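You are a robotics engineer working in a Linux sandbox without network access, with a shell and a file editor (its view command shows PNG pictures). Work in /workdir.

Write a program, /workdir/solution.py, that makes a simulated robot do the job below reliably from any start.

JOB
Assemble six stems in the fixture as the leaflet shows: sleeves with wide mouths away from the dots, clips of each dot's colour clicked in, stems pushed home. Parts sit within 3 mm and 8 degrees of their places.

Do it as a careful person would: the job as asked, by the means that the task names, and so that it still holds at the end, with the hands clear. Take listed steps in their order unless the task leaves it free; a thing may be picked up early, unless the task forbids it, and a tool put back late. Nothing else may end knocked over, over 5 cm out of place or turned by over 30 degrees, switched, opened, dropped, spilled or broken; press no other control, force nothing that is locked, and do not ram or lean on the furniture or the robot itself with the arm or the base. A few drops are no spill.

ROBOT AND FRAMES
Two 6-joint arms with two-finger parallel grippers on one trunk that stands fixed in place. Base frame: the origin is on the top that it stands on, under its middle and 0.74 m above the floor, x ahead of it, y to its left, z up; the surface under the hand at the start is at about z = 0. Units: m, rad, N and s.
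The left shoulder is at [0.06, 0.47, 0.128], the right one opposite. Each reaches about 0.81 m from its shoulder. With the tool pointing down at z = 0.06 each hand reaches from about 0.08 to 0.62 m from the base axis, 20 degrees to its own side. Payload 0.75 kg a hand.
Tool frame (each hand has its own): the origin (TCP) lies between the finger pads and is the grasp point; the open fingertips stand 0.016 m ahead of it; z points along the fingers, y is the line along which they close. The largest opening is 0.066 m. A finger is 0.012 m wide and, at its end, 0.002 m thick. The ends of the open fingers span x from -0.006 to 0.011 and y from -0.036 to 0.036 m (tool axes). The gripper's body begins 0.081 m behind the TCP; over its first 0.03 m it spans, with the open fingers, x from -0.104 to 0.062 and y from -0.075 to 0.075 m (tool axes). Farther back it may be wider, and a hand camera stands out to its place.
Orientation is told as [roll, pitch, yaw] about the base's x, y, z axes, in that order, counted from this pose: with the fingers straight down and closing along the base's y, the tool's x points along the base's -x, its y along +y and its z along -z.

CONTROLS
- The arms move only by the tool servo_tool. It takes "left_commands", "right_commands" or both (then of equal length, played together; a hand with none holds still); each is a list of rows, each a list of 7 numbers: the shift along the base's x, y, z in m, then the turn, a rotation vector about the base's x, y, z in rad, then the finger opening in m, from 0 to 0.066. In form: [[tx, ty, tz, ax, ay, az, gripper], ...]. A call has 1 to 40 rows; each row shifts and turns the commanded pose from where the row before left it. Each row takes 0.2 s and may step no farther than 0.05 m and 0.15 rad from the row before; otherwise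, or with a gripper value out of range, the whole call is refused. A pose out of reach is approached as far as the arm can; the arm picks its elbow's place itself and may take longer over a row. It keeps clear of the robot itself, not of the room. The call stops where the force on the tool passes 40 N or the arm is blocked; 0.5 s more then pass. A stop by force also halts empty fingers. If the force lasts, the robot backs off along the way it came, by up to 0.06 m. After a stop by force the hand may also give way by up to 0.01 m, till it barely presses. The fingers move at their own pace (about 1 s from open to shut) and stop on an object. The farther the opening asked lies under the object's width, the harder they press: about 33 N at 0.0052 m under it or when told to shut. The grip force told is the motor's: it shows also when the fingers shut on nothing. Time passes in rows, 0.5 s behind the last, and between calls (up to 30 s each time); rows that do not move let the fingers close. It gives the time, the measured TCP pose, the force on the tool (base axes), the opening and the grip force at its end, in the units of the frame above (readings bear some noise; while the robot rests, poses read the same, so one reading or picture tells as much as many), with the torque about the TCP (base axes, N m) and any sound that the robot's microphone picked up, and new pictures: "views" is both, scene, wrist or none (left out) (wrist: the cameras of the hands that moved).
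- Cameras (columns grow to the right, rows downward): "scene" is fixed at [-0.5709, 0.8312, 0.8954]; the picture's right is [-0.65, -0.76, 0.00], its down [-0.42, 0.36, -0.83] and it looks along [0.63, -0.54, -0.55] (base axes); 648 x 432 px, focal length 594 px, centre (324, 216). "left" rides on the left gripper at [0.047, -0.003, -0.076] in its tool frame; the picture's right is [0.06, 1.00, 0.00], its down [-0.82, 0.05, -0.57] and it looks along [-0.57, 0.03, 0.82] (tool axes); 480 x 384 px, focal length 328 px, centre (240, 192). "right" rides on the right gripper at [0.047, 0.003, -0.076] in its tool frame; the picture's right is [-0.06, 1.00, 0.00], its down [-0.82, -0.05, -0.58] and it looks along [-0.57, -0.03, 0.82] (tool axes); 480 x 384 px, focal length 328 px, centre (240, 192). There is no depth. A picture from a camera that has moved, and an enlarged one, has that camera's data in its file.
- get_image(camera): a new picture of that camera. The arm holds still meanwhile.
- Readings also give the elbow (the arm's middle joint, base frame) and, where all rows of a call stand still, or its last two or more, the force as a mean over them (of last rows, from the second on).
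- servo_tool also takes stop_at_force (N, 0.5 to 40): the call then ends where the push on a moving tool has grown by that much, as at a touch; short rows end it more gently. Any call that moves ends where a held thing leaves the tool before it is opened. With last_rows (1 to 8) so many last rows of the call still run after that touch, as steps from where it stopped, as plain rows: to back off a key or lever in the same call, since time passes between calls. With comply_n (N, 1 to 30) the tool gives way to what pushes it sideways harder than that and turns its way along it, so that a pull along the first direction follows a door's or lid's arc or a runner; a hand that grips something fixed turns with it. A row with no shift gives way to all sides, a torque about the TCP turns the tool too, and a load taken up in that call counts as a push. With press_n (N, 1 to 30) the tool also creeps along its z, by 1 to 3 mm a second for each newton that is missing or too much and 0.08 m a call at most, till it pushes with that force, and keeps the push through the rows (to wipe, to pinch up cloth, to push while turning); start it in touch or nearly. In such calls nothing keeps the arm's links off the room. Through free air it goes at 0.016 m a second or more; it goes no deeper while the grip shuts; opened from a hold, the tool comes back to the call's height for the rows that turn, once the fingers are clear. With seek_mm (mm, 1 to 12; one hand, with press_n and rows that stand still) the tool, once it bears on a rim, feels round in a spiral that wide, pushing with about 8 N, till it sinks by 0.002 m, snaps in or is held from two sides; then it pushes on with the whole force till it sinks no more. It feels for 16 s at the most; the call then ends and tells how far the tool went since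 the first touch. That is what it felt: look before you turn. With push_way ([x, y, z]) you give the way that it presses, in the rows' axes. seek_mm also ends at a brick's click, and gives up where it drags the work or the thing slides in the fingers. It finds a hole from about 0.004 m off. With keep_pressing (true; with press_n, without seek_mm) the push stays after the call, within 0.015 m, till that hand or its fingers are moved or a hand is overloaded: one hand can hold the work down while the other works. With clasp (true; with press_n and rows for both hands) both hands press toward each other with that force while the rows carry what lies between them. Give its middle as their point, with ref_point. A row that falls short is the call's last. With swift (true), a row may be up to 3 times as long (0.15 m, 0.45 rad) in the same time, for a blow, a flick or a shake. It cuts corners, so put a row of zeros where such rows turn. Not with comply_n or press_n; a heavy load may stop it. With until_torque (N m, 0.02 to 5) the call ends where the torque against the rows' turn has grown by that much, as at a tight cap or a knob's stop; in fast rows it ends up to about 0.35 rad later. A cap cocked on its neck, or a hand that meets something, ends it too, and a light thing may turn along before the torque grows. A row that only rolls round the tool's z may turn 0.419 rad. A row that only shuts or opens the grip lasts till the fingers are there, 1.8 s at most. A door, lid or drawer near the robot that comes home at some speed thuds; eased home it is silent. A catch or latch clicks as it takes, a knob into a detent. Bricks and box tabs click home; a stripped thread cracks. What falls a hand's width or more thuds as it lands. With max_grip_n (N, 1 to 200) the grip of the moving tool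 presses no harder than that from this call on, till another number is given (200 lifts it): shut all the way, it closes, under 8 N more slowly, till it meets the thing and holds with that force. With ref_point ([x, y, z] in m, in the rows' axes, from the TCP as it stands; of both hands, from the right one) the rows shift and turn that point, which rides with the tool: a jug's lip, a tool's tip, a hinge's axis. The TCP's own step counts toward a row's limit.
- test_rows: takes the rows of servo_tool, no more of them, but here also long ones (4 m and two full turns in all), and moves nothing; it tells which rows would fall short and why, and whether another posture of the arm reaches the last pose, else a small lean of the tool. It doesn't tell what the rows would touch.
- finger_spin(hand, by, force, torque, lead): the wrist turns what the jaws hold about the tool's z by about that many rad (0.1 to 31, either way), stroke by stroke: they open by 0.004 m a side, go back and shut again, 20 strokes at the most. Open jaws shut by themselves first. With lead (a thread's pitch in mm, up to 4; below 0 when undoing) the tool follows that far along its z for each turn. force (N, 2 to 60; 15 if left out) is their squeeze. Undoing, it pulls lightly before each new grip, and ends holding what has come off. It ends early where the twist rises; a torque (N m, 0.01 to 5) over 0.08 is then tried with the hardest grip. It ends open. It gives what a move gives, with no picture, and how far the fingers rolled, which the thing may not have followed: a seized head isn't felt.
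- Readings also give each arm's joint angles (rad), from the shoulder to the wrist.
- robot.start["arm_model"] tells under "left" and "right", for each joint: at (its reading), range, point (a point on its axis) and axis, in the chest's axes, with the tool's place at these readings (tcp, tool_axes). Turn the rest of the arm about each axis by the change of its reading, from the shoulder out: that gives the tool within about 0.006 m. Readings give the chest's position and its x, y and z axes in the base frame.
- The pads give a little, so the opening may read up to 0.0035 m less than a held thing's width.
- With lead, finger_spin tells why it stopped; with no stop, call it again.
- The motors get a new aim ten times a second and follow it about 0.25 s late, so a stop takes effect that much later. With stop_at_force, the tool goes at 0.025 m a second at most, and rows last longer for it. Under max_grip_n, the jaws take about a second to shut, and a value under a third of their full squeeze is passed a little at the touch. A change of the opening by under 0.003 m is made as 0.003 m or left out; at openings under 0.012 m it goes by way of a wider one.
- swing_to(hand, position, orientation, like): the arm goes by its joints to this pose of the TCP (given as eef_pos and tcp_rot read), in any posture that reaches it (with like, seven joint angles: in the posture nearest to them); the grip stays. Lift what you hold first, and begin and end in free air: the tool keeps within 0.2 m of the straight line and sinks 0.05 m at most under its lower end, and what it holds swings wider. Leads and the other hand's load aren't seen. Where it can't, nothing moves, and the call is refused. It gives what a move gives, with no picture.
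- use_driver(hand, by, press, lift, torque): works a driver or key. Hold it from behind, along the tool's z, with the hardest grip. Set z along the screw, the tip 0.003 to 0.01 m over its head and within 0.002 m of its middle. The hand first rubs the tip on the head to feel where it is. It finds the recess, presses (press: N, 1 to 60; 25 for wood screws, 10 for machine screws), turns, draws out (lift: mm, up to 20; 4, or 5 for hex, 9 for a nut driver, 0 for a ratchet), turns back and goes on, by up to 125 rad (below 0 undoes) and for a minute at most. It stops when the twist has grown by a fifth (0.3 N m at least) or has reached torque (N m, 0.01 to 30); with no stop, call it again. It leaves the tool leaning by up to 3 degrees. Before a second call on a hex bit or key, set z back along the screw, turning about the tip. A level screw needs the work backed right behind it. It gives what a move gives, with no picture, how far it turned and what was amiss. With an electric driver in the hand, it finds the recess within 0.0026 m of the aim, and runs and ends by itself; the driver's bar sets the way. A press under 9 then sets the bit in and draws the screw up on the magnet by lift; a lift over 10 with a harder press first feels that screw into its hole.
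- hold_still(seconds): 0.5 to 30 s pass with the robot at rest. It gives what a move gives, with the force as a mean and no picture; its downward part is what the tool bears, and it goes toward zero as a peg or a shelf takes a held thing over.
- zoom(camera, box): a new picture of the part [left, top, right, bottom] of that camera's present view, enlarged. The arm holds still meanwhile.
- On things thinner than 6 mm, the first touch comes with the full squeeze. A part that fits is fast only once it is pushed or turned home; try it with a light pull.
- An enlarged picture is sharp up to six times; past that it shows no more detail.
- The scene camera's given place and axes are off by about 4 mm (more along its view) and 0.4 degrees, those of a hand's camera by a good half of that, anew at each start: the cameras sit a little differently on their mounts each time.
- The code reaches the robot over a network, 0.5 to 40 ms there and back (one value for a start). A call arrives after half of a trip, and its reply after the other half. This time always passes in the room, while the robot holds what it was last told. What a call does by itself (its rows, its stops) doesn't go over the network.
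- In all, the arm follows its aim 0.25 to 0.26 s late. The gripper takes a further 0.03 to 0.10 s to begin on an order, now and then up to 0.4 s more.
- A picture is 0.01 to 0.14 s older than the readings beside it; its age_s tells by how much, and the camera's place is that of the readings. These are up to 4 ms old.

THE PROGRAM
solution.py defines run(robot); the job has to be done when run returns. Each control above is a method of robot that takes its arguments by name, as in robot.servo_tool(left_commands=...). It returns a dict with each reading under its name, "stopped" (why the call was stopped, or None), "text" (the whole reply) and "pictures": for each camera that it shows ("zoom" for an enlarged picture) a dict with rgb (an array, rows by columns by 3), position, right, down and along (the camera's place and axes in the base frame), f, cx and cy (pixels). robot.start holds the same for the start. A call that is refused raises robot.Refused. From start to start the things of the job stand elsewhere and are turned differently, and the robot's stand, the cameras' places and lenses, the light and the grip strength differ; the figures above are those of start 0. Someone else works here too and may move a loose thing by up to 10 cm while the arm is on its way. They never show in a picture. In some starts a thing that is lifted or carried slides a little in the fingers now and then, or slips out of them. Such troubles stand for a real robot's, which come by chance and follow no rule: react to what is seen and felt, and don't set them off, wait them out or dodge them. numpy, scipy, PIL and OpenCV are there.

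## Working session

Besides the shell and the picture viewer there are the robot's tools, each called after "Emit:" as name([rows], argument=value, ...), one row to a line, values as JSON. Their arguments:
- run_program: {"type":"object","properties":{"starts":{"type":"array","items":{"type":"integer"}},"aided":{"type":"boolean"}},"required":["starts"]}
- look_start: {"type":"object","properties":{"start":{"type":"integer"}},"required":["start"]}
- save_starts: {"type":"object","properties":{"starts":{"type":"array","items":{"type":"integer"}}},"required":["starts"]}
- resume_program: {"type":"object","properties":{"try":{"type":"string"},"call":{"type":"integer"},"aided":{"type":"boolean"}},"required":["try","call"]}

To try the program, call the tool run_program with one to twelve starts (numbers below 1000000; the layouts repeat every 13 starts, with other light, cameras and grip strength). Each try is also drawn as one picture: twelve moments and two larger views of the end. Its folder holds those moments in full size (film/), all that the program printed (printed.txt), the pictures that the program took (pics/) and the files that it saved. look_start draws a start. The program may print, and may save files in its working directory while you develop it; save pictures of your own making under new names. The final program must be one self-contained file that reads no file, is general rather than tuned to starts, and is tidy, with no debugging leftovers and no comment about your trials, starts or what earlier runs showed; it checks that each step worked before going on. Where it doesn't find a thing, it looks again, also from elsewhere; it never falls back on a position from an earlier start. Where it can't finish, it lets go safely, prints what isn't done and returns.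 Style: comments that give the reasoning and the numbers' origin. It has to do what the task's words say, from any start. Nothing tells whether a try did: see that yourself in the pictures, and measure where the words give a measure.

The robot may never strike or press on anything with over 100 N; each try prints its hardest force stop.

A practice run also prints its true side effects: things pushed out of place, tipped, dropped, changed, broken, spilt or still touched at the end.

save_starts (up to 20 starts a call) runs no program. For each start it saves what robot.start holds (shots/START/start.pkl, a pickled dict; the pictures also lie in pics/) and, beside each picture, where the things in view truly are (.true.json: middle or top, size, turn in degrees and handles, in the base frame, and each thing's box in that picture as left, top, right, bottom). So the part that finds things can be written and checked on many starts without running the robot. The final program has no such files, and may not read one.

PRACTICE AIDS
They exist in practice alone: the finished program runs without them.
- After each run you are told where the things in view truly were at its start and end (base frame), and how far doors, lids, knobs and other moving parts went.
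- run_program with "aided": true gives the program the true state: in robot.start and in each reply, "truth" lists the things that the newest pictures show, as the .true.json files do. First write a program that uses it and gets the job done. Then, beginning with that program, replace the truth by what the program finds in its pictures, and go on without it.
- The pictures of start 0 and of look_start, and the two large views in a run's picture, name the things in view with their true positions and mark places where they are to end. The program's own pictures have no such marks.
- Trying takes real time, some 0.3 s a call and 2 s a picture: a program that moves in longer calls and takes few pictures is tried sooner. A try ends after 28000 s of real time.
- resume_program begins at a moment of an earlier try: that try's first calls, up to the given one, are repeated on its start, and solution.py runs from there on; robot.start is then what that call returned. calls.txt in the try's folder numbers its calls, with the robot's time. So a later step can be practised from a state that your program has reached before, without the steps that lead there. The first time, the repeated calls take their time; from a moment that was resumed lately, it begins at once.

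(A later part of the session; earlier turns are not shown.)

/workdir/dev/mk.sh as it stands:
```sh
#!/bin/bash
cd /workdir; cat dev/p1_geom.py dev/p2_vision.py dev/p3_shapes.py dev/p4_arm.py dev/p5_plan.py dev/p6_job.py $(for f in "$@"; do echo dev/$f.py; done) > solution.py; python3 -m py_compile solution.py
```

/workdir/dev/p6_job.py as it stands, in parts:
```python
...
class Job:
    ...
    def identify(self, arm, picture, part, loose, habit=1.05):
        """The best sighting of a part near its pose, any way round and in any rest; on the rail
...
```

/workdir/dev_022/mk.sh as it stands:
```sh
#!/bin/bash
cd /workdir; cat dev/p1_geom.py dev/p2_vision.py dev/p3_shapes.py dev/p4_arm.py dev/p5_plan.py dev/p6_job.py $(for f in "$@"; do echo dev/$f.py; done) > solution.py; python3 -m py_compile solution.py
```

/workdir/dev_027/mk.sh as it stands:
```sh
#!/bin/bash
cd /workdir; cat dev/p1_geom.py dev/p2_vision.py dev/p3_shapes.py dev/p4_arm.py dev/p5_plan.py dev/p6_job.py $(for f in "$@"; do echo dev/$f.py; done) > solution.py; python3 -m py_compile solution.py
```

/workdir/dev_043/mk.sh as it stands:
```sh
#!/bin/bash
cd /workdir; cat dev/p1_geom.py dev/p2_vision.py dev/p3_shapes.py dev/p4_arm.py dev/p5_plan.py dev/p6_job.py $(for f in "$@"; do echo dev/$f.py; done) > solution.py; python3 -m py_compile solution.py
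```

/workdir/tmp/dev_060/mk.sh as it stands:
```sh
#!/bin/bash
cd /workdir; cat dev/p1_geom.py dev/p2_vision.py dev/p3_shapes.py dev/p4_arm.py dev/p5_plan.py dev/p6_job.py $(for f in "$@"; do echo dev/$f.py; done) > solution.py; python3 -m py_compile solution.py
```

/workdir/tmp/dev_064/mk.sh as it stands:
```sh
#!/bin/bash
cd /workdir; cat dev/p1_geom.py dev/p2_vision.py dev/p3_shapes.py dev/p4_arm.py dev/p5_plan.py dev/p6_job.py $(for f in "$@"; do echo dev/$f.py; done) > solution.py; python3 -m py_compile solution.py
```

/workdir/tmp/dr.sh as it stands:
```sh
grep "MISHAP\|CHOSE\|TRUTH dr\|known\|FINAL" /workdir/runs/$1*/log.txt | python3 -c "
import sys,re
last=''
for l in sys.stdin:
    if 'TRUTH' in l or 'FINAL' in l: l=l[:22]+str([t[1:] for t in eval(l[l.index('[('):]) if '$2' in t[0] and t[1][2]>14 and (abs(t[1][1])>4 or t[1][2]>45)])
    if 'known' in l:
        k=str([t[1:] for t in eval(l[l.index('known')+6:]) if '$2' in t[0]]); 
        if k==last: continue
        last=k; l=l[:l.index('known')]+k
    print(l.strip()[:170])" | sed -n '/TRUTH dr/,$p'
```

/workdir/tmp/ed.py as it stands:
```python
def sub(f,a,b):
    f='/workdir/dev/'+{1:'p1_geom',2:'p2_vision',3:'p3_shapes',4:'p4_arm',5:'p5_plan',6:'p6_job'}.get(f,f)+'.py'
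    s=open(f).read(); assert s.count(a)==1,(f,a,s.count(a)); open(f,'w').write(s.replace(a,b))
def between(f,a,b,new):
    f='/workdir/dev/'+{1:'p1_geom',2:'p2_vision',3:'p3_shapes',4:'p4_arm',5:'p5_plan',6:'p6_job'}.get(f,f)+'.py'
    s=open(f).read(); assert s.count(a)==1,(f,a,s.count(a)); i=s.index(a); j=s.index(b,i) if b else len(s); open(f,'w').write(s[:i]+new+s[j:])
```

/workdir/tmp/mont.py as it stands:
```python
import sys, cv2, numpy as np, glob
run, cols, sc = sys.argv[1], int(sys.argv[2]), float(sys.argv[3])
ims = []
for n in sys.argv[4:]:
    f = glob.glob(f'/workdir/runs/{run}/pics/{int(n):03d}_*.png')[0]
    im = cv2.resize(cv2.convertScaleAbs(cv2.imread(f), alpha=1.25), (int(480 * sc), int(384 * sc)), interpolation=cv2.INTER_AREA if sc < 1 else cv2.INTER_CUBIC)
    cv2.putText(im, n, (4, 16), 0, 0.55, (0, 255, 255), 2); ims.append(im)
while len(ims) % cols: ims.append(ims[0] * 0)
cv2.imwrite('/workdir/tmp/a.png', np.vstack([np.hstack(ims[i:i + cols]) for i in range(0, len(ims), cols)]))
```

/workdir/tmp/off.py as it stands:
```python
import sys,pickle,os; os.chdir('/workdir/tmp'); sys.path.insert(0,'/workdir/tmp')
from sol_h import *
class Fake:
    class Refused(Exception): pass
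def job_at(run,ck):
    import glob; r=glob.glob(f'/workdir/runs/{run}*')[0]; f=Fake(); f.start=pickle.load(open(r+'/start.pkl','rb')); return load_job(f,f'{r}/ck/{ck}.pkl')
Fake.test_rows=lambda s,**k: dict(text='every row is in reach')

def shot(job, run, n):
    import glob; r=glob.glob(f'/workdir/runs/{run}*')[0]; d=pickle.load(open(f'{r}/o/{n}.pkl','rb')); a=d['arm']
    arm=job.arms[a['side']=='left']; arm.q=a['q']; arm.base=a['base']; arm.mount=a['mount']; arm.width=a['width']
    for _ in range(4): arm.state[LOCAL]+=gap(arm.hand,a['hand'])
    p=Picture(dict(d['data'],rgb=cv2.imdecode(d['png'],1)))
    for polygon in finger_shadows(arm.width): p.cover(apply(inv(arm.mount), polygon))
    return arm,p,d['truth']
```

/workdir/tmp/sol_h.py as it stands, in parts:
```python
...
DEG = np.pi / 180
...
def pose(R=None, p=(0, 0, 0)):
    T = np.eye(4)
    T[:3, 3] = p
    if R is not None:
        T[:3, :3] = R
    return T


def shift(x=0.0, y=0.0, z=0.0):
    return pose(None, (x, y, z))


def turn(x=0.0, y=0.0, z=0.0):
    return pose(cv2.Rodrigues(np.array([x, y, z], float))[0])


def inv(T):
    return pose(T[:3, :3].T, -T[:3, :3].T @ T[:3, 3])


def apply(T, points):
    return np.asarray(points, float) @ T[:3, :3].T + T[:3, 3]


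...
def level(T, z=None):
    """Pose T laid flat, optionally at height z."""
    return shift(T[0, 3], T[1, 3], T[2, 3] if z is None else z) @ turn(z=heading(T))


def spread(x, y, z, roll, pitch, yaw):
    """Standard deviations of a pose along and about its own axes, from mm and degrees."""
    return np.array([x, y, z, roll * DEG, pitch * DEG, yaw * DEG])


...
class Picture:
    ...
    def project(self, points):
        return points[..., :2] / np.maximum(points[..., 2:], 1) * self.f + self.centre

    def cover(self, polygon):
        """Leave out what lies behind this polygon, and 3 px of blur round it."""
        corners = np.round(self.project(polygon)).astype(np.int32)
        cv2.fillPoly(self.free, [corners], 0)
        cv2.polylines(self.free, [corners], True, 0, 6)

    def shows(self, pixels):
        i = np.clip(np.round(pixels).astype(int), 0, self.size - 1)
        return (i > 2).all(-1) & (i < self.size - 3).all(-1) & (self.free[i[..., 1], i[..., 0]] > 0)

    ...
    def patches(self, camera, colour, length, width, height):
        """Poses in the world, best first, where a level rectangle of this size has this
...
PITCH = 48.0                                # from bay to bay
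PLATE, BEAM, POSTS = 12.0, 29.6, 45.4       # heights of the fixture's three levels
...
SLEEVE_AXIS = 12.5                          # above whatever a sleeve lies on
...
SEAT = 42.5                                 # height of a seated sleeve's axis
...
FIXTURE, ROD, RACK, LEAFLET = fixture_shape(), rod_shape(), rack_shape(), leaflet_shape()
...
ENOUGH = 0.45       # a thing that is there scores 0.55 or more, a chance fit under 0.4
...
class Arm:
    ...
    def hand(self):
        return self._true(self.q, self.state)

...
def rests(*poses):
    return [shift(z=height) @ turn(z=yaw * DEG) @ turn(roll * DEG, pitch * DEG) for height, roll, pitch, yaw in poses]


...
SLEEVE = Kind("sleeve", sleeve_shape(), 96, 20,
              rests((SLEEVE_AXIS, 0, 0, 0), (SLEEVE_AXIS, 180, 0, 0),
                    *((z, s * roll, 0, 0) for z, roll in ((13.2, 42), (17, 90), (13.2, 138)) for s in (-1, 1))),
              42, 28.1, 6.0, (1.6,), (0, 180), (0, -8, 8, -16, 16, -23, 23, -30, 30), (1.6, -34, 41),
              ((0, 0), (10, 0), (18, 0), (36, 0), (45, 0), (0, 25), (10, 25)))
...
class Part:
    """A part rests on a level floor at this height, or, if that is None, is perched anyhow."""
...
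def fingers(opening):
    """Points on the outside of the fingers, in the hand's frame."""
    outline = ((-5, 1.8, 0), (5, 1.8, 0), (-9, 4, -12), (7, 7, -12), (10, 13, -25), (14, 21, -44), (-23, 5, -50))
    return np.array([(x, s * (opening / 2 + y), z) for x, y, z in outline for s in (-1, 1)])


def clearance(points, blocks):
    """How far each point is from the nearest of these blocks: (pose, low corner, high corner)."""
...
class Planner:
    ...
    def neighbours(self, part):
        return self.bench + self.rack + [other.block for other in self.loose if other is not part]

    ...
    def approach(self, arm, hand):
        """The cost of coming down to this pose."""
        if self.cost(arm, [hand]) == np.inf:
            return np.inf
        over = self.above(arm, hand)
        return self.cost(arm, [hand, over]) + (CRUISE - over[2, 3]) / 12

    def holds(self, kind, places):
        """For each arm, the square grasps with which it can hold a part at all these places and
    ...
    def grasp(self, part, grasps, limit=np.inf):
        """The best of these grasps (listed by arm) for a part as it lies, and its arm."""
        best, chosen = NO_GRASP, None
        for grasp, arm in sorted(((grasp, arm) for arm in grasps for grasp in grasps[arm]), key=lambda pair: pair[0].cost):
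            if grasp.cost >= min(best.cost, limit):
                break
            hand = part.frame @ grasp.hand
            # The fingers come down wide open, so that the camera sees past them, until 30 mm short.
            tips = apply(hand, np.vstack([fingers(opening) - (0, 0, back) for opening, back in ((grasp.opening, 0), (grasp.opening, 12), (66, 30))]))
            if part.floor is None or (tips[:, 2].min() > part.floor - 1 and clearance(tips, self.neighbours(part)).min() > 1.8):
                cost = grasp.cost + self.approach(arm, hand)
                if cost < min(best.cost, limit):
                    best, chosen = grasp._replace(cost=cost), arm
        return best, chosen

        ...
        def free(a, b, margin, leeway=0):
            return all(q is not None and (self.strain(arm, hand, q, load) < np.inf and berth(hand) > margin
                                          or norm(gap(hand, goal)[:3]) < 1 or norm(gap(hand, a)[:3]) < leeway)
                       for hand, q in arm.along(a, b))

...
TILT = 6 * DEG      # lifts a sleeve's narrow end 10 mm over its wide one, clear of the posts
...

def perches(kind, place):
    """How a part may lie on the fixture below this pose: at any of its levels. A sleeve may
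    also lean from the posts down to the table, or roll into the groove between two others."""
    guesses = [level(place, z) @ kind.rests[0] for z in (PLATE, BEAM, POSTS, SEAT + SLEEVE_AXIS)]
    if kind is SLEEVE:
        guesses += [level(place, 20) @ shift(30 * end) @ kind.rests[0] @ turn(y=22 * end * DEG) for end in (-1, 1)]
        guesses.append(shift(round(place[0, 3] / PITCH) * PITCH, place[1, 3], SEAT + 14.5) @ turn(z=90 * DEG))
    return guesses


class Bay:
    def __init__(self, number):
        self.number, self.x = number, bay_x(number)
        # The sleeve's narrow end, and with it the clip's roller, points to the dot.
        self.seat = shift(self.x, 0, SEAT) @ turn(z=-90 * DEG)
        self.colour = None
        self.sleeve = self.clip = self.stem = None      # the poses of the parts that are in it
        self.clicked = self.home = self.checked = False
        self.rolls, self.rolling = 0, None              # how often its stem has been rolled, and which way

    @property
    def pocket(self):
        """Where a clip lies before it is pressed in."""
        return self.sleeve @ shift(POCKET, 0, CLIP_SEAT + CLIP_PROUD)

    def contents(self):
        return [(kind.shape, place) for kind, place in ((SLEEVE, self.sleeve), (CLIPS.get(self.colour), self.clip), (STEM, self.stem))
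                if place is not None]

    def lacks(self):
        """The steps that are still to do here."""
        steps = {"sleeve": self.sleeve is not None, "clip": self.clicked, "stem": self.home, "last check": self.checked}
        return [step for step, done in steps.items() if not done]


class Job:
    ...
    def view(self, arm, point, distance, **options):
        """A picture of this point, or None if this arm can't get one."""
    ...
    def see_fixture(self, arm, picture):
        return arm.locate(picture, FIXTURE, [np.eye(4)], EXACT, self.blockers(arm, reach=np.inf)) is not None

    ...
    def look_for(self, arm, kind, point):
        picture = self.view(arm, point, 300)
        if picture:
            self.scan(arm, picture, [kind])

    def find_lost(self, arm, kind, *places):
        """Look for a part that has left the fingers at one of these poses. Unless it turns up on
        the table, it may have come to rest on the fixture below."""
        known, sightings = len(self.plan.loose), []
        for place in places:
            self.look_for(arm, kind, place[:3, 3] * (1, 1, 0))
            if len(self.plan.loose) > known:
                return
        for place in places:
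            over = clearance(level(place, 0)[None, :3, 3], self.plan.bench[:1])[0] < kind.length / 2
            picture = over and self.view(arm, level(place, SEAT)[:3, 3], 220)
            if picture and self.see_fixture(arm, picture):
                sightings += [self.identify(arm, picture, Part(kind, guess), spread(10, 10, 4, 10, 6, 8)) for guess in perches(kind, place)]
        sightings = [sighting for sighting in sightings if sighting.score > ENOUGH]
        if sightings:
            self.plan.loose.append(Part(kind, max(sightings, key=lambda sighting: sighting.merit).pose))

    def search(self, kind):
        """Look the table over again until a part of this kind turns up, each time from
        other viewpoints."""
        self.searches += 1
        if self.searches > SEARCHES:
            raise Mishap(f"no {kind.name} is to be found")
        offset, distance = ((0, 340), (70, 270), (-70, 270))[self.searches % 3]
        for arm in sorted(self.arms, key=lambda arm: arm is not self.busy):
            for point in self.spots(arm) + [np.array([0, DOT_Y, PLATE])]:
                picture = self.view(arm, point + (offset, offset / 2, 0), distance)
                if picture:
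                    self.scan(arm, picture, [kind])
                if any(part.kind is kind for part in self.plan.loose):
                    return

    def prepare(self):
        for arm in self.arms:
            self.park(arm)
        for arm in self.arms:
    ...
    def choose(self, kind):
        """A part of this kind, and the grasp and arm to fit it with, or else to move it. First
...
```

```bash
cd /workdir; for r in 056 060 064; do for d in runs/${r}_start*; do grep -H -i "left the\|slipped\|lost" $d/printed.txt | cut -c1-140; done; done | head -40; sed -n '/^\[526 /,/^\[537 /p' runs/072_start241/log.txt | grep -v "match sleeve\|known\|TRUTH" | cut -c1-160
```

```text
runs/056_start209/printed.txt:Bay 5: the stem has slipped out.
runs/056_start212/printed.txt:Bay 6: the sleeve has slipped out.
runs/056_start219/printed.txt:Bay 3: the sleeve has slipped out.
runs/056_start219/printed.txt:Bay 6: the red clip has slipped out.
runs/060_start221/printed.txt:Bay 3: the sleeve has slipped out.
runs/060_start222/printed.txt:Bay 2: the blue clip has slipped out.
runs/060_start229/printed.txt:Bay 2: the blue clip has slipped out.
runs/060_start229/printed.txt:Bay 3: the green clip has slipped out.
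runs/064_start233/printed.txt:Bay 6: the sleeve has slipped out.
runs/064_start240/printed.txt:Bay 3: the stem has slipped out.
[528 1044s]   r 2 [0. 0. 0.] g0  -> [405.7 -10.5 116.1] F [-5.8, -8.5, -0.6] w0.0 
[528 1044s]   go (91.3,-2.0,99.0|0.1,22.6,-100.1) off [0.1 0.1 0.1]
[529 1049s]   r 21 [-119.8  -49.    65.5] g66  -> [288.8 -56.6 175.8] F [0.3, 1.1, -3.0] w66.0 
[529 1049s]   go (-26.1,-61.8,157.0|0.0,0.0,30.0) off [-0.3 -0.4  2.7]
[531 1056s]   r 8 [ 44.7 -52.7  16.6] g66  -> [ 330.1 -107.8  203.7] F [-7.6, -8.7, -4.2] w66.0 
[531 1056s]   go (12.7,-120.6,185.0|-0.0,15.0,60.0) off [1.5 3.6 4.3]
[533 1060s]   r 6 [ 24.7  36.9 -46.7] g66  -> [358.1 -70.2 148. ] F [8.0, 10.4, 1.9] w66.0 
[533 1060s]   go (43.3,-74.6,134.0|0.0,0.0,60.0) off [ 1.  -1.4 -2.5]
[534 1060s]    match fix pic534 score 0.71 n 533 d [ 0.3  0.3  0.3  0.1 -0.  -0. ] wh 0.58 m 265 0.36s
[534 1060s]   located (0.0,0.0,0.0|0.0,0.0,0.0) score 0.71 hand (44.1,-76.1,131.3|-0.1,0.4,60.1)
[535 1092s]   r 8 [ 10.4 -25.7  10.3] g66  -> [368.3 -99.1 165.9] F [-7.4, -10.8, -3.3] w66.0 
[535 1092s]   go (56.7,-109.4,152.4|0.0,15.0,90.0) off [-0.6  0.6  0.3]
[536 1092s]    match fix pic536 score 0.70 n 639 d [-0.4  0.1  0.3  0.   0.   0. ] wh 0.69 m 315 0.55s
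[536 1092s]   located (0.0,0.0,0.0|0.0,0.0,0.0) score 0.70 hand (56.3,-108.9,152.6|0.7,14.3,90.4)
[536 1092s] CHECKPOINT sleeve5 536
[536 1092s] STEP sleeve 5 real 970s
[536 1092s]  CHOSE ('sleeve', '(70.3,-9.1,56.4|8.5,2.4,-92.3)', 'right', 0.0, '(-2.7,0.0,-4.0|0.0,-23.0,180.0)', 'square')
[537 1125s]   r 10 [  7.3  69.7 -49.5] g66  -> [376.5 -31.2 106.3] F [6.8, 8.4, -1.0] w66.0 
```

```bash
cd /workdir/tmp; ls ../runs/072_start241/o | tr '\n' ' ' | tail -c 300; cat > t1.py <<'E'
from off import *
import copy
job=job_at('072_start241','sleeve5')
for n in (229,231,530,532,534,536):
    try: arm,p,truth=shot(job,'072_start241',n)
    except Exception as e: print(n,e); continue
    arm.load=None
    q=copy.copy(p); q.free=p.free.copy()
    for place,lo,hi in job.plan.bench[:2]:
        c=apply(inv(arm.camera)@place, list(product(*zip(np.maximum(lo,(-999,-999,0)),hi))))
        px=q.project(c); h=cv2.convexHull(np.float32(px),returnPoints=False)[:,0]
        q.cover(c[h])
    for patch in q.patches(arm.camera,'grey',96,20,20)[:5]:
        part=Part(SLEEVE,patch)
        s=job.identify(arm,p,part,spread(10,5,5,10,10,6))
        print(n,np.round(patch[:3,3]),np.round(patch[:2,0],2),'->',round(s.score,2),round(s.whole,2),np.round(s.pose[:3,3]),np.round(s.pose[:3,0],2),np.round(s.pose[2,2],2))
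E
python3 t1.py 2>&1 | grep -v match; python3 mont.py 072_start241 3 0.8 229 530 532 && echo ok
```

```text
jpg 450.pkl 468.jpg 468.pkl 470.jpg 470.pkl 478.jpg 478.pkl 489.jpg 489.pkl 491.jpg 491.pkl 493.jpg 493.pkl 495.jpg 495.pkl 512.jpg 512.pkl 514.jpg 514.pkl 530.jpg 530.pkl 532.jpg 532.pkl 534.jpg 534.pkl 536.jpg 536.pkl 538.jpg 538.pkl 540.jpg 540.pkl 542.jpg 542.pkl 551.jpg 551.pkl 562.jpg 562.pkl 229 [Errno 2] No such file or directory: '/workdir/runs/072_start241/o/229.pkl'
231 [  22. -146.   20.] [0. 1.] -> 0.51 1.0 [  21. -130.   19.] [-0.04  1.   -0.01] 0.7
231 [ 180. -136.   20.] [0.2  0.98] -> 0.4 0.87 [ 180. -133.   17.] [-0.2  -0.93  0.31] 0.61
231 [179. 120.  20.] [0. 1.] -> 0.45 0.7 [176. 106.  23.] [-0.1   0.98  0.15] -0.0
530 [  55. -123.   20.] [-0.2   0.98] -> 0.54 0.96 [  52. -118.   21.] [ 0.27 -0.95 -0.16] -0.55
530 [198. 206.  20.] [0.83 0.56] -> 0.3 1.0 [209. 198.  15.] [ 0.89  0.37 -0.26] 0.61
530 [175. 158.  20.] [0. 1.] -> 0.34 1.0 [181. 153.  23.] [ 0.06 -0.97  0.23] 0.96
532 [  55. -121.   20.] [-0.2   0.98] -> 0.57 1.0 [  51. -118.   24.] [ 0.27 -0.94 -0.19] 0.04
532 [ 198. -189.   20.] [1. 0.] -> 0.56 0.32 [ 220. -198.   24.] [0.86 0.   0.51] -0.71
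534 [192. 202.  20.] [0.56 0.83] -> 0.37 0.99 [196. 202.  27.] [ 0.53  0.81 -0.25] 0.97
534 [ 200. -106.   20.] [0.83 0.56] -> 0.34 0.41 [ 213. -112.   21.] [-0.82 -0.54 -0.21] -0.92
536 [  55. -120.   20.] [-0.2   0.98] -> 0.58 0.94 [  52. -118.   23.] [ 0.27 -0.95 -0.17] 0.54
536 [183.  93.  20.] [0. 1.] -> 0.34 0.97 [176. 106.  27.] [-0.19 -0.92  0.35] 0.84
536 [ 180. -130.   20.] [0. 1.] -> 0.38 0.85 [ 179. -122.   22.] [ 0.03 -1.   -0.05] 0.95Traceback (most recent call last):
  File "/workdir/tmp/mont.py", line 5, in <module>
    f = glob.glob(f'/workdir/runs/{run}/pics/{int(n):03d}_*.png')[0]
        ~~~~~~~~~~~~~~~~~~~~~~~~~~~~~~~~~~~~~~~~~~~~~~~~~~~~~~~~~^^^
IndexError: list index out of range
```

```bash
cd /workdir; grep -n "def finger_shadows" -A16 dev/p3_shapes.py; grep -n "^import\|^from" dev/p1_geom.py; grep -n "\.cover(" dev/p*.py; grep -n "def sight" -A28 dev/p4_arm.py
```

```text
163:def finger_shadows(opening):
164-    """Two polygons in the hand's frame that cover all that the camera sees of the fingers."""
165-    outline = np.array([(-30, 7, -70), (-5, 0, 0), (5, 0, 0), (5, 1.8, 0), (14, 21, -44), (15, 70, -44), (-30, 70, -70)])
166-    return [(outline + (0, opening / 2, 0)) * (1, s, 1) for s in (-1, 1)]
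167-
168-
169-FIXTURE, ROD, RACK, LEAFLET = fixture_shape(), rod_shape(), rack_shape(), leaflet_shape()
9:from collections import namedtuple
10:from contextlib import suppress
11:from itertools import product
13:import cv2
14:import numpy as np
15:from scipy.linalg import block_diag
16:from scipy.spatial.transform import Rotation
dev/p4_arm.py:167:            picture.cover(apply(inv(self.mount), polygon))
dev/p6_job.py:237:                picture.cover(apply(inv(arm.camera) @ bay.stem, [(-112, -9, 0), (112, -9, 0), (112, 9, 0), (-112, 9, 0)]))
dev/parts.py:49:        q.cover(apply(inv(mount),P))
179:    def sight(self, picture, shape, guess, loose, blockers=(), rest=np.eye(4)):
180-        """Match a thing near the guess (a pose in the world; `loose` is its spread), from
181-        which it stands off by `rest`. The difference is shared between the thing and the
182-        filter, by how unsure each is."""
183-        def seen(x):
184-            return inv(self._true(self.q, self.state + x[:26]) @ self.mount) @ guess @ untwist(x[26:]) @ rest
185-        expected = seen(np.zeros(32))
186-        slopes = np.array([twist(inv(expected) @ seen(d)) for d in np.eye(32) * 1e-4]).T / 1e-4
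187-        doubt = block_diag(self.doubt, np.diag(loose ** 2))
188-        joint = slopes @ doubt @ slopes.T + np.diag(spread(0.1, 0.1, 0.1, 0.03, 0.03, 0.03) ** 2)
189-        view = inv(self.camera)
190-        match = Match(picture, shape, expected, joint, [(s, view @ T) for s, T in blockers])
191-        gain, x = doubt @ slopes.T @ np.linalg.inv(joint), np.zeros(32)
192-        for _ in range(3):
193-            x = gain @ (twist(inv(seen(x)) @ match.pose) + slopes @ x)
194-        shrink = match.information @ np.linalg.inv(np.eye(6) + joint @ match.information)
195-        return Sighting(guess @ untwist(x[26:]) @ rest, match.pose, match.score * (match.seen >= 25), match.whole,
196-                        max(match.merit, 0), self.state + x[:26], (doubt - doubt @ slopes.T @ shrink @ slopes @ doubt)[:26, :26])
197-
198-    def believe(self, sighting):
199-        """The thing's pose in the world, or None. If it is there, the filter learns from it."""
200-        if sighting.score < ENOUGH:
201-            return None
202-        self.state, self.doubt = sighting.state, sighting.doubt
203-        self.base, self.state[STAND] = untwist(self.state[STAND]) @ self.base, 0
204-        return sighting.pose
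205-
206-    def locate(self, picture, shape, guesses, loose, blockers=()):
207-        return self.believe(max((self.sight(picture, shape, guess, loose, blockers) for guess in guesses), key=lambda s: s.merit))
```

```bash
cd /workdir; python3 - <<'E'
import sys; sys.path.insert(0,'/workdir/tmp')
from ed import *
between(6,'    def find_lost(self, arm, kind, *places):','    def search(self, kind):','''    def find_lost(self, arm, kind, *places):
        """Look for a part that has left the fingers at one of these poses. Unless it turns up on
        the table, it may have come to rest on the fixture below."""
        known, sightings = len(self.plan.loose), []
        for place in places:
            self.look_for(arm, kind, place[:3, 3] * (1, 1, 0))
            if len(self.plan.loose) > known:
                return
        for place in places:
            picture = self.by_fixture(kind, place) and self.view(arm, level(place, SEAT)[:3, 3], 220)
            if picture and self.see_fixture(arm, picture):
                sightings += [self.identify(arm, picture, Part(kind, guess), spread(10, 10, 4, 10, 6, 8))
                              for guess in self.perches(arm, picture, kind, place)]
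        sightings = [sighting for sighting in sightings if sighting.score > ENOUGH
                     and not (kind is SLEEVE and any(bay.explains(sighting.pose) for bay in self.bays))]
        if sightings:
            self.plan.loose.append(Part(kind, max(sightings, key=lambda sighting: sighting.merit).pose))

    def by_fixture(self, kind, place):
        return clearance(level(place, 0)[None, :3, 3], self.plan.bench[:1])[0] < kind.length / 2

    def perches(self, arm, picture, kind, place):
        """How a part may lie on the fixture below this pose: at any of its levels. A sleeve may also
        roll into the groove between two others, or lean from the posts or the plate down to the table."""
        guesses = [level(place, z) @ kind.rests[0] for z in (PLATE, BEAM, POSTS, SEAT + SLEEVE_AXIS)]
        if kind is SLEEVE:
            guesses.append(shift(round(place[0, 3] / PITCH) * PITCH, place[1, 3], SEAT + 14.5) @ turn(z=90 * DEG))
            guesses += [level(place, 20) @ shift(30 * end) @ kind.rests[0] @ turn(y=22 * end * DEG) for end in (-1, 1)]
            # Both are grey, so its patch shows only where the fixture's is left out.
            corners = [corner for _, low, high in self.plan.bench[:2] for corner in product(*zip(low, high))]
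            patches = picture.without(apply(inv(arm.camera), corners)).patches(arm.camera, "grey", kind.length, kind.width, 20)
            guesses += [patch for patch in patches if abs(patch[0, 3]) < 150 and self.by_fixture(kind, patch)]
        return guesses

''')
between(6,'def perches(kind, place):','class Bay:','')
sub(6,'''    def lacks(self):
''','''    def explains(self, place):
        """Whether a sleeve seen at this pose is just the one in this bay, taken to be higher."""
        ends = apply(inv(self.seat) @ place, [(-25, 0, 0), (25, 0, 0)])
        return self.sleeve is not None and (np.abs(ends[:, :2]) < (60, 10)).all()

    def lacks(self):
''')
sub(2,'''    def shows(self, pixels):
''','''    def without(self, points):
        """A copy that leaves out the hull of these points."""
        rest = copy(self)
        rest.free = self.free.copy()
        rest.cover(points[cv2.convexHull(np.float32(self.project(points)), returnPoints=False)[:, 0]])
        return rest

    def shows(self, pixels):
''')
sub(1,'''from contextlib import suppress
''','''from contextlib import suppress
from copy import copy
''')
E
dev/mk.sh hooks; cp solution.py tmp/sol_h.py; cd tmp; cat > t1.py <<'E'
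from off import *
for run,ck,cases in (('072_start241','sleeve5',((534,shift(90,-5,92)@turn(z=-100*DEG)),(536,shift(63,-53,92)@turn(z=-100*DEG)))),('072_start241','sleeve2',((233,shift(0,10,92)@turn(z=-70*DEG)),(235,shift(25,-40,92)@turn(z=-70*DEG))))):
  job=job_at(run,ck)
  for n,place in cases:
    arm,p,truth=shot(job,run,n); arm.load=None
    for g in job.perches(arm,p,SLEEVE,place):
        s=job.identify(arm,p,Part(SLEEVE,g),spread(10,10,4,10,6,8))
        if s.score>0.42: print(n, np.round(g[:3,3]), round(s.score,2), round(s.merit), np.round(s.pose[:3,3]), np.round(s.pose[:3,0],2), any(b.explains(s.pose) for b in job.bays))
E
python3 t1.py 2>&1 | grep -v match
```

```text
534 [90. -5. 24.] 0.44 35 [96. -7. 32.] [ 0.07  0.99 -0.08] False
534 [90. -5. 42.] 0.55 73 [72. -2. 44.] [ 0.01 -1.   -0.02] True
534 [90. -5. 58.] 0.46 74 [70. -8. 54.] [-0.03 -1.    0.02] True
534 [90. -5. 68.] 0.43 58 [ 69. -17.  60.] [ 0.05  1.   -0.07] True
534 [96. -5. 57.] 0.47 76 [71. -6. 53.] [-0.07 -1.   -0.  ] True
534 [95. 25. 32.] 0.43 30 [92. 18. 34.] [ 0.37  0.87 -0.33] False
536 [ 63. -53.  42.] 0.42 55 [ 69. -54.  52.] [-0.03  0.99  0.11] False
536 [ 63. -53.  58.] 0.44 60 [ 70. -55.  64.] [-0.    0.99  0.12] False
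536 [ 63. -53.  68.] 0.43 57 [ 70. -56.  73.] [-0.01  0.99  0.12] False
536 [ 48. -53.  57.] 0.45 57 [ 72. -55.  62.] [-0.01  0.99  0.11] False
536 [ 68. -23.  32.] 0.51 47 [72. -6. 39.] [-0.01 -0.97  0.25] True
536 [  55. -120.   20.] 0.6 110 [  52. -118.   25.] [ 0.28 -0.95 -0.09] False
```

```bash
cd /workdir; dev/mk.sh hooks x27
```

```text
(no output)
```

Emit:
resume_program(try="064_start241", call=209, aided=true)

```text
start 241: the program crashed; ended at 838 s after 175 calls; force stops 0; side effects: none; picture: runs/073_start241/film.png
truly, at the start (base frame, m): large grey sleeve middle [0.34, -0.191, 0.013], turned -87.0 degrees; thick orange stem middle [0.214, 0.333, 0.006], turned -96.0 degrees; large grey sleeve middle [0.303, -0.414, 0.013], turned 54.0 degrees; thick orange stem middle [0.147, 0.191, 0.006], turned -98.0 degrees; large grey sleeve middle [0.426, -0.428, 0.013], turned 1.0 degrees; thick orange stem middle [0.292, 0.357, 0.006], turned -86.0 degrees; large grey sleeve middle [-0.004, -0.236, 0.013], turned 74.0 degrees; thick orange stem middle [0.34, 0.399, 0.006], turned -94.0 degrees; large grey sleeve middle [0.432, -0.166, 0.013], turned -64.0 degrees; thick orange stem middle [0.385, 0.297, 0.006], turned -89.0 degrees; large grey sleeve middle [0.473, -0.281, 0.013], turned -168.0 degrees; thick orange stem middle [0.489, 0.413, 0.006], turned -91.0 degrees; clip board middle [0.2, -0.3, 0.008], turned -96.0 degrees; cordless inspection lamp middle [0.051, 0.739, 0.238], turned -145.0 degrees; cordless inspection lamp switch middle [0.054, 0.654, 0.032], slid to -0.0 (shut 0.0, open 0.002)
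truly, at the end (base frame, m): large grey sleeve middle [0.34, -0.191, 0.013], turned -87.0 degrees; thick orange stem middle [0.214, 0.333, 0.006], turned -96.0 degrees; large grey sleeve middle [0.339, -0.042, 0.048], turned -87.0 degrees; thick orange stem middle [0.195, -0.031, 0.04], turned -90.0 degrees; large grey sleeve middle [0.243, 0.002, 0.043], turned -90.0 degrees; thick orange stem middle [0.292, 0.357, 0.006], turned -86.0 degrees; large grey sleeve middle [-0.004, -0.236, 0.013], turned 74.0 degrees; thick orange stem middle [0.34, 0.399, 0.006], turned -94.0 degrees; large grey sleeve middle [0.194, 0.001, 0.043], turned -90.0 degrees; thick orange stem middle [0.385, 0.297, 0.006], turned -89.0 degrees; large grey sleeve middle [0.473, -0.281, 0.013], turned -168.0 degrees; thick orange stem middle [0.489, 0.413, 0.006], turned -91.0 degrees; blue clip middle [0.202, -0.281, 0.02], turned -96.0 degrees; green clip middle [0.194, -0.357, 0.02], turned -96.0 degrees; blue clip middle [0.198, -0.319, 0.02], turned -96.0 degrees; green clip middle [0.19, -0.394, 0.02], turned -96.0 degrees
truly, parts that move: cordless inspection lamp switch slides from 0 (shut) to 2 (open) mm: -0 at the start, -0 to -0 on the way, -0 at the end
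Bay 3: the fingers did not close on the sleeve.
Bay 3: the fingers did not close on the sleeve.
Bay 3: the fingers did not close on the sleeve.
Bay 3: the fingers did not close on the sleeve.
Bay 3: the fingers did not close on the sleeve.
Bay 3: the fingers did not close on the sleeve.
Bay 3: the fingers did not close on the sleeve.
Bay 3: the fingers did not close on the sleeve.
Bay 3: the fingers did not close on the sleeve.
Bay 3: the fingers did not close on the sleeve.
Bay 3: the fingers did not close on the sleeve.
Bay 3: the fingers did not close on the sleeve.
Traceback (most recent call last):
  File "solution.py", line 2251, in run
    try: main(Spy(robot))
         ~~~~^^^^^^^^^^^^
  File "solution.py", line 2266, in main
    drop(robot, job, bay, *args)
    ~~~~^^^^^^^^^^^^^^^^^^^^^^^^
  File "solution.py", line 2261, in drop
    job.attempt('sleeve', bay)
    ~~~~~~~~~~~^^^^^^^^^^^^^^^
  File "solution.py", line 2216, in g
    r = f(*a, **k)
  File "solution.py", line 2078, in attempt
    raise Mishap(f"bay {bay.number + 1} can't be finished")
<run_path>.Mishap: bay 3 can't be finished
```

```bash
cd /workdir; bash tmp/dr.sh 073_start241 sle | cut -c1-200 | head -12; grep -v "match \|known\|TRUTH" runs/073_start241/log.txt | sed -n '/^\[235 /,/^\[262 /p' | cut -c1-170 | head -60; ls runs/073_start241/pics | tr '\n' ' ' | sed 's/[0-9]*_[a-z]*.json//g' | head -c 400
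```

```text
[225 400s] TRUTH dropp[([339, -42, 48], -87.0, 6)]
[229 403s]  [([159, -280], -167, 0, 0.51), ([24, -189], -86, 0, 0.56), ([-316, -240], -105, 0, 0.46)]
[235 440s]  CHOSE ('sleeve', '(24.0,-44.3,48.1|1.4,-6.8,-87.7)', 'right', 0.0, '(1.6,0.0,-6.0|0.0,0.0,180.0)', 'square')
[244 493s] MISHAP the fingers did not close on the sleeve
[246 495s]  CHOSE ('sleeve', '(24.2,-44.3,48.0|0.6,-7.0,-87.8)', 'right', 0.7, '(1.6,0.0,-6.0|0.0,0.0,0.0)', 'square')
[257 524s] MISHAP the fingers did not close on the sleeve
[259 526s]  CHOSE ('sleeve', '(24.0,-43.2,49.5|0.2,-5.5,-87.2)', 'right', 0.9, '(0.1,0.0,-5.3|0.0,-8.0,180.0)', 'square')
[268 552s] MISHAP the fingers did not close on the sleeve
[270 554s]  CHOSE ('sleeve', '(24.2,-44.1,48.8|1.1,-7.2,-87.7)', 'left', 1.0, '(3.1,0.0,-5.3|0.0,-8.0,0.0)', 'square')
[281 587s] MISHAP the fingers did not close on the sleeve
[283 588s]  CHOSE ('sleeve', '(23.5,-44.9,51.0|-0.8,-6.3,-87.3)', 'left', 1.0, '(3.1,-0.0,-5.3|0.0,8.0,180.0)', 'square')
[292 614s] MISHAP the fingers did not close on the sleeve
[235 440s]   located (0.0,0.0,0.0|0.0,0.0,0.0) score 0.69 hand (17.2,-94.2,153.6|0.1,15.0,90.1)
[235 440s] CHECKPOINT sleeve2 235
[235 440s] STEP sleeve 2 real 190s
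[235 440s]  CHOSE ('sleeve', '(24.0,-44.3,48.1|1.4,-6.8,-87.7)', 'right', 0.0, '(1.6,0.0,-6.0|0.0,0.0,180.0)', 'square')
[236 472s]   r 5 [  0.9  51.7 -66.2] g66  -> [335.4 -33.1 103.5] F [1.1, 1.3, 2.3] w66.0 
[236 472s]   go (22.9,-40.9,90.0|-1.4,6.8,92.3) off [ 1.4  0.5 -1.1]
[237 472s]   located (24.2,-44.4,48.0|0.7,-7.2,-87.7) score 0.63 hand (24.3,-40.4,88.9|-1.4,6.8,92.4)
[238 487s]   r 4 [  3.1  -4.7 -16.9] g66  -> [335.1 -36.2  86. ] F [-1.2, 0.0, 1.8] w66.0 
[238 487s]   go (23.8,-43.0,72.0|-0.7,7.2,92.3) off [ 0.1 -0.7 -0.5]
[239 487s]   located (24.2,-44.3,48.0|0.6,-7.0,-87.8) score 0.62 hand (23.9,-43.6,71.5|-0.8,7.5,92.0)
[240 488s]   r 4 [  0.3  -1.2 -13.3] g42  -> [334.6 -37.1  71.6] F [0.2, -0.3, 1.6] w42.0 
[240 488s]   go (24.1,-44.7,58.1|-0.6,7.0,92.2) off [-0.8  0.3 -1.1]
[241 490s]   r 2 [ 0.9 -1.2 -5.8] g42  -> [335.3 -38.7  63.9] F [2.1, 4.9, 1.6] w42.0 
[241 490s]   go (24.2,-45.5,51.1|-0.6,7.0,92.2) off [-0.3 -0.4 -1.9]
[242 491s]   r 3 [ 0.3 -0.8 -7. ] g42  -> [335.5 -40.2  55.7] F [2.9, 5.2, 1.2] w42.0 
[242 491s]   go (24.4,-46.6,42.2|-0.6,7.0,92.2) off [-0.1 -0.6 -1.2]
[243 492s]   r 1 [0. 0. 0.] g0 {'max_grip_n': 200} -> [336.  -40.3  55.6] F [-2.5, -2.2, -1.4] w39.4 
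[244 493s]   r 1 [0. 0. 0.] g42 {'max_grip_n': 200} -> [335.9 -41.1  55.3] F [1.5, 3.8, 1.3] w42.5 
[244 493s] MISHAP the fingers did not close on the sleeve
[246 495s]   r 5 [-0.3 12.  66. ] g42  -> [338.5 -32.9 111.4] F [-0.8, -3.3, -3.3] w42.5 
[246 495s]   go (23.8,-42.0,90.0|-0.7,7.1,92.4) off [3.2 1.8 6.8]
[246 495s]  CHOSE ('sleeve', '(24.2,-44.3,48.0|0.6,-7.0,-87.8)', 'right', 0.7, '(1.6,0.0,-6.0|0.0,0.0,0.0)', 'square')
[247 501s]   r 26 [ -1.  -11.2 -10.6] g66  -> [335.1 -40.  110.8] F [-7.7, -10.0, -3.0] w66.0 
[247 501s]   go (23.7,-40.7,90.0|0.6,-7.0,-87.8) off [-1.1 -0.8  5.5]
[248 501s]   located (23.6,-44.2,48.9|0.3,-7.0,-87.6) score 0.61 hand (22.5,-41.5,95.3|-1.5,-10.0,-87.7)
[249 515s]   r 3 [  0.2  -2.5 -22.2] g66  -> [336.7 -40.4  77.6] F [6.2, 11.9, 0.5] w66.0 
[249 515s]   go (23.5,-42.9,72.9|0.3,-7.0,-87.6) off [  1.3   1.9 -10.9]
[250 515s]   located (24.0,-43.2,49.5|0.2,-5.5,-87.2) score 0.55 hand (24.7,-41.1,61.9|0.1,-7.7,-87.7)
[251 517s]   r 3 [-0.7 -3.3 -2.1] g42  -> [336.3 -44.   77.2] F [6.9, 10.7, 0.2] w42.0 
[251 517s]   go (24.0,-43.9,59.6|0.2,-5.5,-87.2) off [ 0.4 -0.2  1.7]
[252 518s]   r 4 [ -0.9  -1.5 -20.9] g42  -> [334.9 -45.3  70.9] F [1.2, 1.7, 1.8] w42.0 
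[252 518s]   go (24.0,-44.5,52.6|0.2,-5.5,-87.2) off [-1.2 -0.8  2.3]
[253 519s]   r 4 [  1.7  -0.4 -11.3] g42  -> [336.7 -46.6  57.6] F [2.0, 3.3, 1.2] w42.0 
[253 519s]   go (24.1,-45.4,43.7|0.2,-5.5,-87.2) off [ 0.6 -1.2 -1.9]
[254 521s]   r 3 [0.7 4.1 6.5] g42  -> [336.  -46.8  58.1] F [-3.7, -6.0, -0.6] w42.0 
[254 521s]   go (24.1,-45.4,43.7|0.2,-5.3,-87.2) off [-0.1 -1.5 -1.5]
[255 522s]   r 2 [0.1 1.4 1.5] g42  -> [335.5 -44.6  59.8] F [-3.8, -5.7, -1.2] w42.0 
[255 522s]   go (24.1,-45.4,43.7|0.2,-5.5,-87.2) off [-0.7  0.9  0.2]
[256 523s]   r 1 [0. 0. 0.] g0 {'max_grip_n': 200} -> [336.5 -44.3  59.8] F [-3.1, -3.9, -1.2] w39.2 
[257 524s]   r 1 [0. 0. 0.] g42 {'max_grip_n': 200} -> [336.1 -44.1  59.9] F [-4.0, -5.2, -0.8] w42.2 
[257 524s] MISHAP the fingers did not close on the sleeve
[259 526s]   r 5 [-0.6  6.6 56. ] g42  -> [339.2 -38.5 105.5] F [0.6, 0.3, -3.0] w42.2 
[259 526s]   go (23.8,-39.8,90.0|0.0,-5.2,-87.3) off [ 3.2  1.1 -0.3]
[259 526s]  CHOSE ('sleeve', '(24.0,-43.2,49.5|0.2,-5.5,-87.2)', 'right', 0.9, '(0.1,0.0,-5.3|0.0,-8.0,180.0)', 'square')
[260 532s]   r 26 [-1.  -6.7 -3.3] g66  -> [338.3 -42.3 106.5] F [7.7, 10.6, -0.5] w66.0 
[260 532s]   go (24.0,-45.8,90.0|-0.2,-2.5,92.8) off [ 1.7 -2.6  0.2]
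[261 532s]   located (24.1,-43.8,48.6|0.7,-7.1,-87.7) score 0.65 hand (25.6,-48.4,90.4|2.5,1.2,92.4)
[262 546s]   r 4 [ -5.5   4.2 -16.9] g66  -> [333.7 -39.2  89.8] F [7.0, 10.7, -0.6] w66.0 
 244_right.png  246_right.png  248_right.png  261_scene.png  262_scene.png  265_right.png  267_right.png  269_right.png  272_right.png  275_right.png  277_right.png  283_scene.png  286_right.png  288_right.png  297_scene.png  300_right.png  302_right.png  309_scene.png  313_left.png  315_left.png  323_scene.png  326_left.png  328_left.png  334_scene.png  337_left.png  339_left.png  347_scene.png  
```

```bash
cd /workdir; sed -n 1,100p dev/p3_shapes.py
```

```text
# ----------------------------------------------------------------------------- the things
# All sizes are the things' own, measured in close-up pictures. The world is the fixture's
# frame: origin on the table under its middle, x along the row of bays, the dots towards -y.

PITCH = 48.0                                # from bay to bay
PLATE, BEAM, POSTS = 12.0, 29.6, 45.4       # heights of the fixture's three levels
DOT_Y, DOT_RADIUS = -72.0, 8.4
SLEEVE_AXIS = 12.5                          # above whatever a sleeve lies on
STEM_AXIS, CLIP_MIDDLE = 5.5, 3.5           # likewise
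SEAT = 42.5                                 # height of a seated sleeve's axis
POCKET = 3.0                                # the pocket's middle, along the sleeve
BOARD, RAIL = 8.5, 16.5                     # the rack: a board, and on it the rail where the clips wait


def bay_x(bay):
    return PITCH * (bay - 2.5)


def fixture_shape():
    shape = Shape()
    shape.box((-149.5, -99.3, 0), (149.5, 67.6, PLATE))
    shape.chain([(-149.5, -99.3, PLATE), (149.5, -99.3, PLATE), (149.5, 67.6, PLATE), (-149.5, 67.6, PLATE)],
                [50, 30, 50, 30])
    for x in map(bay_x, range(6)):
        shape.arc(np.array([x, DOT_Y, PLATE]), *np.eye(3)[:2], DOT_RADIUS, 16)
        shape.box((x - 7.9, -56, PLATE), (x + 7.9, 56, BEAM))
        for sx in (-1, 1):
            shape.line((x + sx * 7.9, -40.15, BEAM), (x + sx * 7.9, 40.15, BEAM), 16)
            for sy in (-1, 1):
                def at(across, along, z):
                    return x + sx * across, sy * along, z
                # A block under each end of the beam carries two L-shaped posts.
                shape.box(at(0, 40.15, PLATE), at(19.4, 56, BEAM))
                shape.box(at(15.15, 40.15, PLATE), at(19.4, 56, POSTS))
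                shape.box(at(11.95, 51.7, PLATE), at(19.4, 56, POSTS))
                outline = [(19.4, 56), (11.95, 56), (11.95, 51.7), (15.15, 51.7), (15.15, 40.15), (19.4, 40.15)]
                shape.chain([at(a, b, POSTS) for a, b in outline], [3, 1, 1, 4, 1, 6])
                shape.chain([at(0, 56, PLATE), at(19.4, 56, PLATE), at(19.4, 56, POSTS)], [4, 6])
                shape.chain([at(7.9, 40.15, PLATE), at(19.4, 40.15, PLATE), at(19.4, 40.15, POSTS)], [2, 6])
                shape.chain([at(0, 56, BEAM), at(11.95, 56, BEAM), at(11.95, 56, POSTS)], [3, 3])
                shape.line(at(7.9, 40.15, BEAM), at(15.15, 40.15, BEAM), 2)
    return shape


def sleeve_shape():
    """x runs from the wide mouth to the narrow one, and the clip's pocket faces up."""
    shape = Shape("grey", 44)
    wide, waist, narrow, rib = 13.4, 11.65, 11.95, 13.4
    back, front, floor, rails = -6.5, 12.4, 8.7, 10.85      # the pocket
    for end, radius, mouth in ((-1, wide, 9.5), (1, narrow, 8.0)):
        shape.tube(end * 51, radius - 1.3, end * 49.7, radius, 1)
        shape.ring(end * 49.7, radius, 24)
        shape.ring(end * 51, radius - 1.3, 24)
        shape.ring(end * 51, mouth, 20)
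    shape.tube(-49.7, wide, -11.15, wide, 14)
    shape.tube(-11.15, waist, back, waist, 2)
    shape.tube(front, waist, 24, waist, 0)
    shape.tube(24, narrow, 49.7, narrow, 10)
    shape.ring(-11.15, wide, 30)
    shape.ring(-11.15, waist, 24)
    for a, b in ((14.55, 17.1), (21.3, 23.95)):
        shape.tube(a, rib, b, rib, 0)
        shape.ring(a, rib, 28)
        shape.ring(b, rib, 28)
    shape.box((back, -8, -8), (front, 8, floor))
    for x in (back, front):
        shape.ring(x, waist, 6, 30)
        shape.line((x, -6.4, floor), (x, 6.4, floor), 5)
    for s in (-1, 1):
        for a, b in ((-13.9, -11.3), (14.55, 17.1), (21.3, 23.95)):     # lugs at the sides
            shape.box((a, 0, -3.3), (b, s * 16.55, 3.3))
            for z in (-3.3, 3.3):
                shape.chain([(a, s * 13, z), (a, s * 16.55, z), (b, s * 16.55, z), (b, s * 13, z)], [2, 2, 2])
            for x in (a, b):
                shape.line((x, s * 16.55, 3.3), (x, s * 16.55, -3.3), 2)
        shape.box((back, s * 6.4, 0), (front, s * 8.2, rails))
        shape.chain([(back, s * 6.4, rails), (front, s * 6.4, rails), (front, s * 8.2, rails), (back, s * 8.2, rails)],
                    [8, 1, 8, 1])
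        shape.line((back, s * 6.4, floor), (front, s * 6.4, floor), 6)
    return shape


def stem_shape():
    """x runs from the forked head to the tip; the fork's slot is upright."""
    shape = Shape("orange", 90)
    profile = [(108, 2.7), (106, 4.5), (-68.8, 4.5), (-72.3, 7.0), (-75.9, 5.8), (-85.0, 5.8)]
    for a, b, count in zip(profile, profile[1:], (2, 45, 2, 2, 4)):
        shape.tube(*a, *b, count)
    # The long sides say nothing about where the stem ends, so the few edges across it count more.
    shape.ring(108, 2.7, 30)
    shape.ring(106, 4.5, 50)
    shape.ring(-72.3, 7.0, 16, 90)
    for a, b, y0, y1, z, counts in ((-85.0, -92.9, -8.2, 8.2, 5.0, [2, 6, 2, 6]),       # the collar
                                    (-92.9, -108, 2.9, 7.25, 4.8, [5, 2, 5]),           # the prongs
                                    (-92.9, -108, -2.9, -7.25, 4.8, [5, 2, 5])):
        shape.box((a, y0, -z), (b, y1, z))
        for s in (-1, 1):
            shape.chain([(a, y0, s * z), (b, y0, s * z), (b, y1, s * z), (a, y1, s * z)], counts)
        for y in (y0, y1):
```

```bash
cd /workdir; grep -n "def box" -A6 dev/p1_geom.py; python3 - <<'E'
import sys; sys.path.insert(0,'/workdir/tmp')
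from ed import *
sub(5,'''            if part.floor is None or (tips[:, 2].min() > part.floor - 1 and clearance(tips, self.neighbours(part)).min() > 1.8):
                cost = grasp.cost + self.approach(arm, hand)
                if cost < min(best.cost, limit):
                    best, chosen = grasp._replace(cost=cost), arm
''','''            if part.floor is None:
                # A perched part has to be taken anyhow, but if possible not where the fingers would shut on a post.
                jaws = np.vstack([fingers(opening) for opening in np.linspace(part.kind.gripped, grasp.opening, 5)])
                cost = grasp.cost + 10 * (clearance(apply(hand, jaws), [(np.eye(4), *box) for box in FIXTURE.boxes]).min() < 0)
            else:
                free = tips[:, 2].min() > part.floor - 1 and clearance(tips, self.neighbours(part)).min() > 1.8
                cost = grasp.cost if free else np.inf
            if cost < min(best.cost, limit):
                cost += self.approach(arm, hand)
            if cost < min(best.cost, limit):
                best, chosen = grasp._replace(cost=cost), arm
''')
E
dev/mk.sh hooks; cp solution.py tmp/sol_h.py; cd tmp; cat > t1.py <<'E'
from off import *
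import time
job=job_at('073_start241','sleeve2')
bay=job.bays[2]
job.holds['sleeve']=job.plan.holds(SLEEVE,[bay.seat, bay.seat @ shift(z=26) @ turn(y=-TILT)])
t=time.time(); part,g,arm=job.choose(SLEEVE); print(np.round(part.pose[:3,3]), g.cost, g.square, np.round(g.hand[:3,3],1), arm.side, time.time()-t)
for P in (bay.seat@shift(1,0,2)@turn(x=40*DEG), bay.seat@shift(4,0,4)@turn(y=-4*DEG), bay.seat@shift(0,1,1)@turn(x=20*DEG)):
    job.plan.loose=[Part(SLEEVE,P)]
    t=time.time(); part,g,arm=job.choose(SLEEVE); print(np.round(part.pose[:3,3]), g.cost, g.square, np.round(g.hand[:3,3],1), arm.side, time.time()-t)
E
python3 t1.py 2>&1 | grep -v match
```

```text
130:    def box(self, a, b):
131-        self.boxes = np.vstack([self.boxes, [[np.minimum(a, b), np.maximum(a, b)]]])
132-
133-    def tube(self, x0, r0, x1, r1, count):
134-        self.tubes.append((x0, r0, x1, r1, count))
135-
136-    def face(self, normal, *grids):
[ 24. -44.  48.] 1.36 False [-34.   0.  -6.] left 0.47524428367614746
[-24.  -1.  44.] 0.064 False [ 1.6  0.  -6. ] right 0.22458791732788086
[-24.  -4.  46.] 0.0 True [ 1.6  0.  -6. ] left 0.044416189193725586
[-23.   0.  44.] 0.0 True [ 1.6  0.  -6. ] right 0.02123856544494629
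```

```bash
cd /workdir; dev/mk.sh hooks x27
```

```text
(no output)
```

Emit:
resume_program(try="064_start241", call=209, aided=true)

```text
start 241: the program ran to its end; ended at 1653 s after 501 calls; force stops 0; side effects: none; picture: runs/074_start241/film.png
truly, at the start (base frame, m): large grey sleeve middle [0.34, -0.191, 0.013], turned -87.0 degrees; thick orange stem middle [0.214, 0.333, 0.006], turned -96.0 degrees; large grey sleeve middle [0.303, -0.414, 0.013], turned 54.0 degrees; thick orange stem middle [0.147, 0.191, 0.006], turned -98.0 degrees; large grey sleeve middle [0.426, -0.428, 0.013], turned 1.0 degrees; thick orange stem middle [0.292, 0.357, 0.006], turned -86.0 degrees; large grey sleeve middle [-0.004, -0.236, 0.013], turned 74.0 degrees; thick orange stem middle [0.34, 0.399, 0.006], turned -94.0 degrees; large grey sleeve middle [0.432, -0.166, 0.013], turned -64.0 degrees; thick orange stem middle [0.385, 0.297, 0.006], turned -89.0 degrees; large grey sleeve middle [0.473, -0.281, 0.013], turned -168.0 degrees; thick orange stem middle [0.489, 0.413, 0.006], turned -91.0 degrees; clip board middle [0.2, -0.3, 0.008], turned -96.0 degrees; cordless inspection lamp middle [0.051, 0.739, 0.238], turned -145.0 degrees; cordless inspection lamp switch middle [0.054, 0.654, 0.032], slid to -0.0 (shut 0.0, open 0.002)
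truly, at the end (base frame, m): large grey sleeve middle [0.339, 0.002, 0.043], turned -90.0 degrees; thick orange stem middle [0.214, 0.333, 0.006], turned -96.0 degrees; large grey sleeve middle [0.435, 0.002, 0.043], turned -90.0 degrees; thick orange stem middle [0.195, -0.031, 0.04], turned -90.0 degrees; large grey sleeve middle [0.243, 0.002, 0.043], turned -90.0 degrees; thick orange stem middle [0.292, 0.357, 0.006], turned -86.0 degrees; large grey sleeve middle [0.386, 0.002, 0.043], turned -90.0 degrees; thick orange stem middle [0.34, 0.399, 0.006], turned -94.0 degrees; large grey sleeve middle [0.194, 0.001, 0.043], turned -90.0 degrees; thick orange stem middle [0.385, 0.297, 0.006], turned -89.0 degrees; large grey sleeve middle [0.291, 0.002, 0.043], turned -90.0 degrees; thick orange stem middle [0.489, 0.413, 0.006], turned -91.0 degrees; red clip middle [0.211, -0.206, 0.02], turned -96.0 degrees; blue clip middle [0.202, -0.281, 0.02], turned -96.0 degrees; green clip middle [0.194, -0.357, 0.02], turned -96.0 degrees; blue clip middle [0.198, -0.319, 0.02], turned -96.0 degrees
truly, parts that move: cordless inspection lamp switch slides from 0 (shut) to 2 (open) mm: -0 at the start, -0 to -0 on the way, -0 at the end
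```

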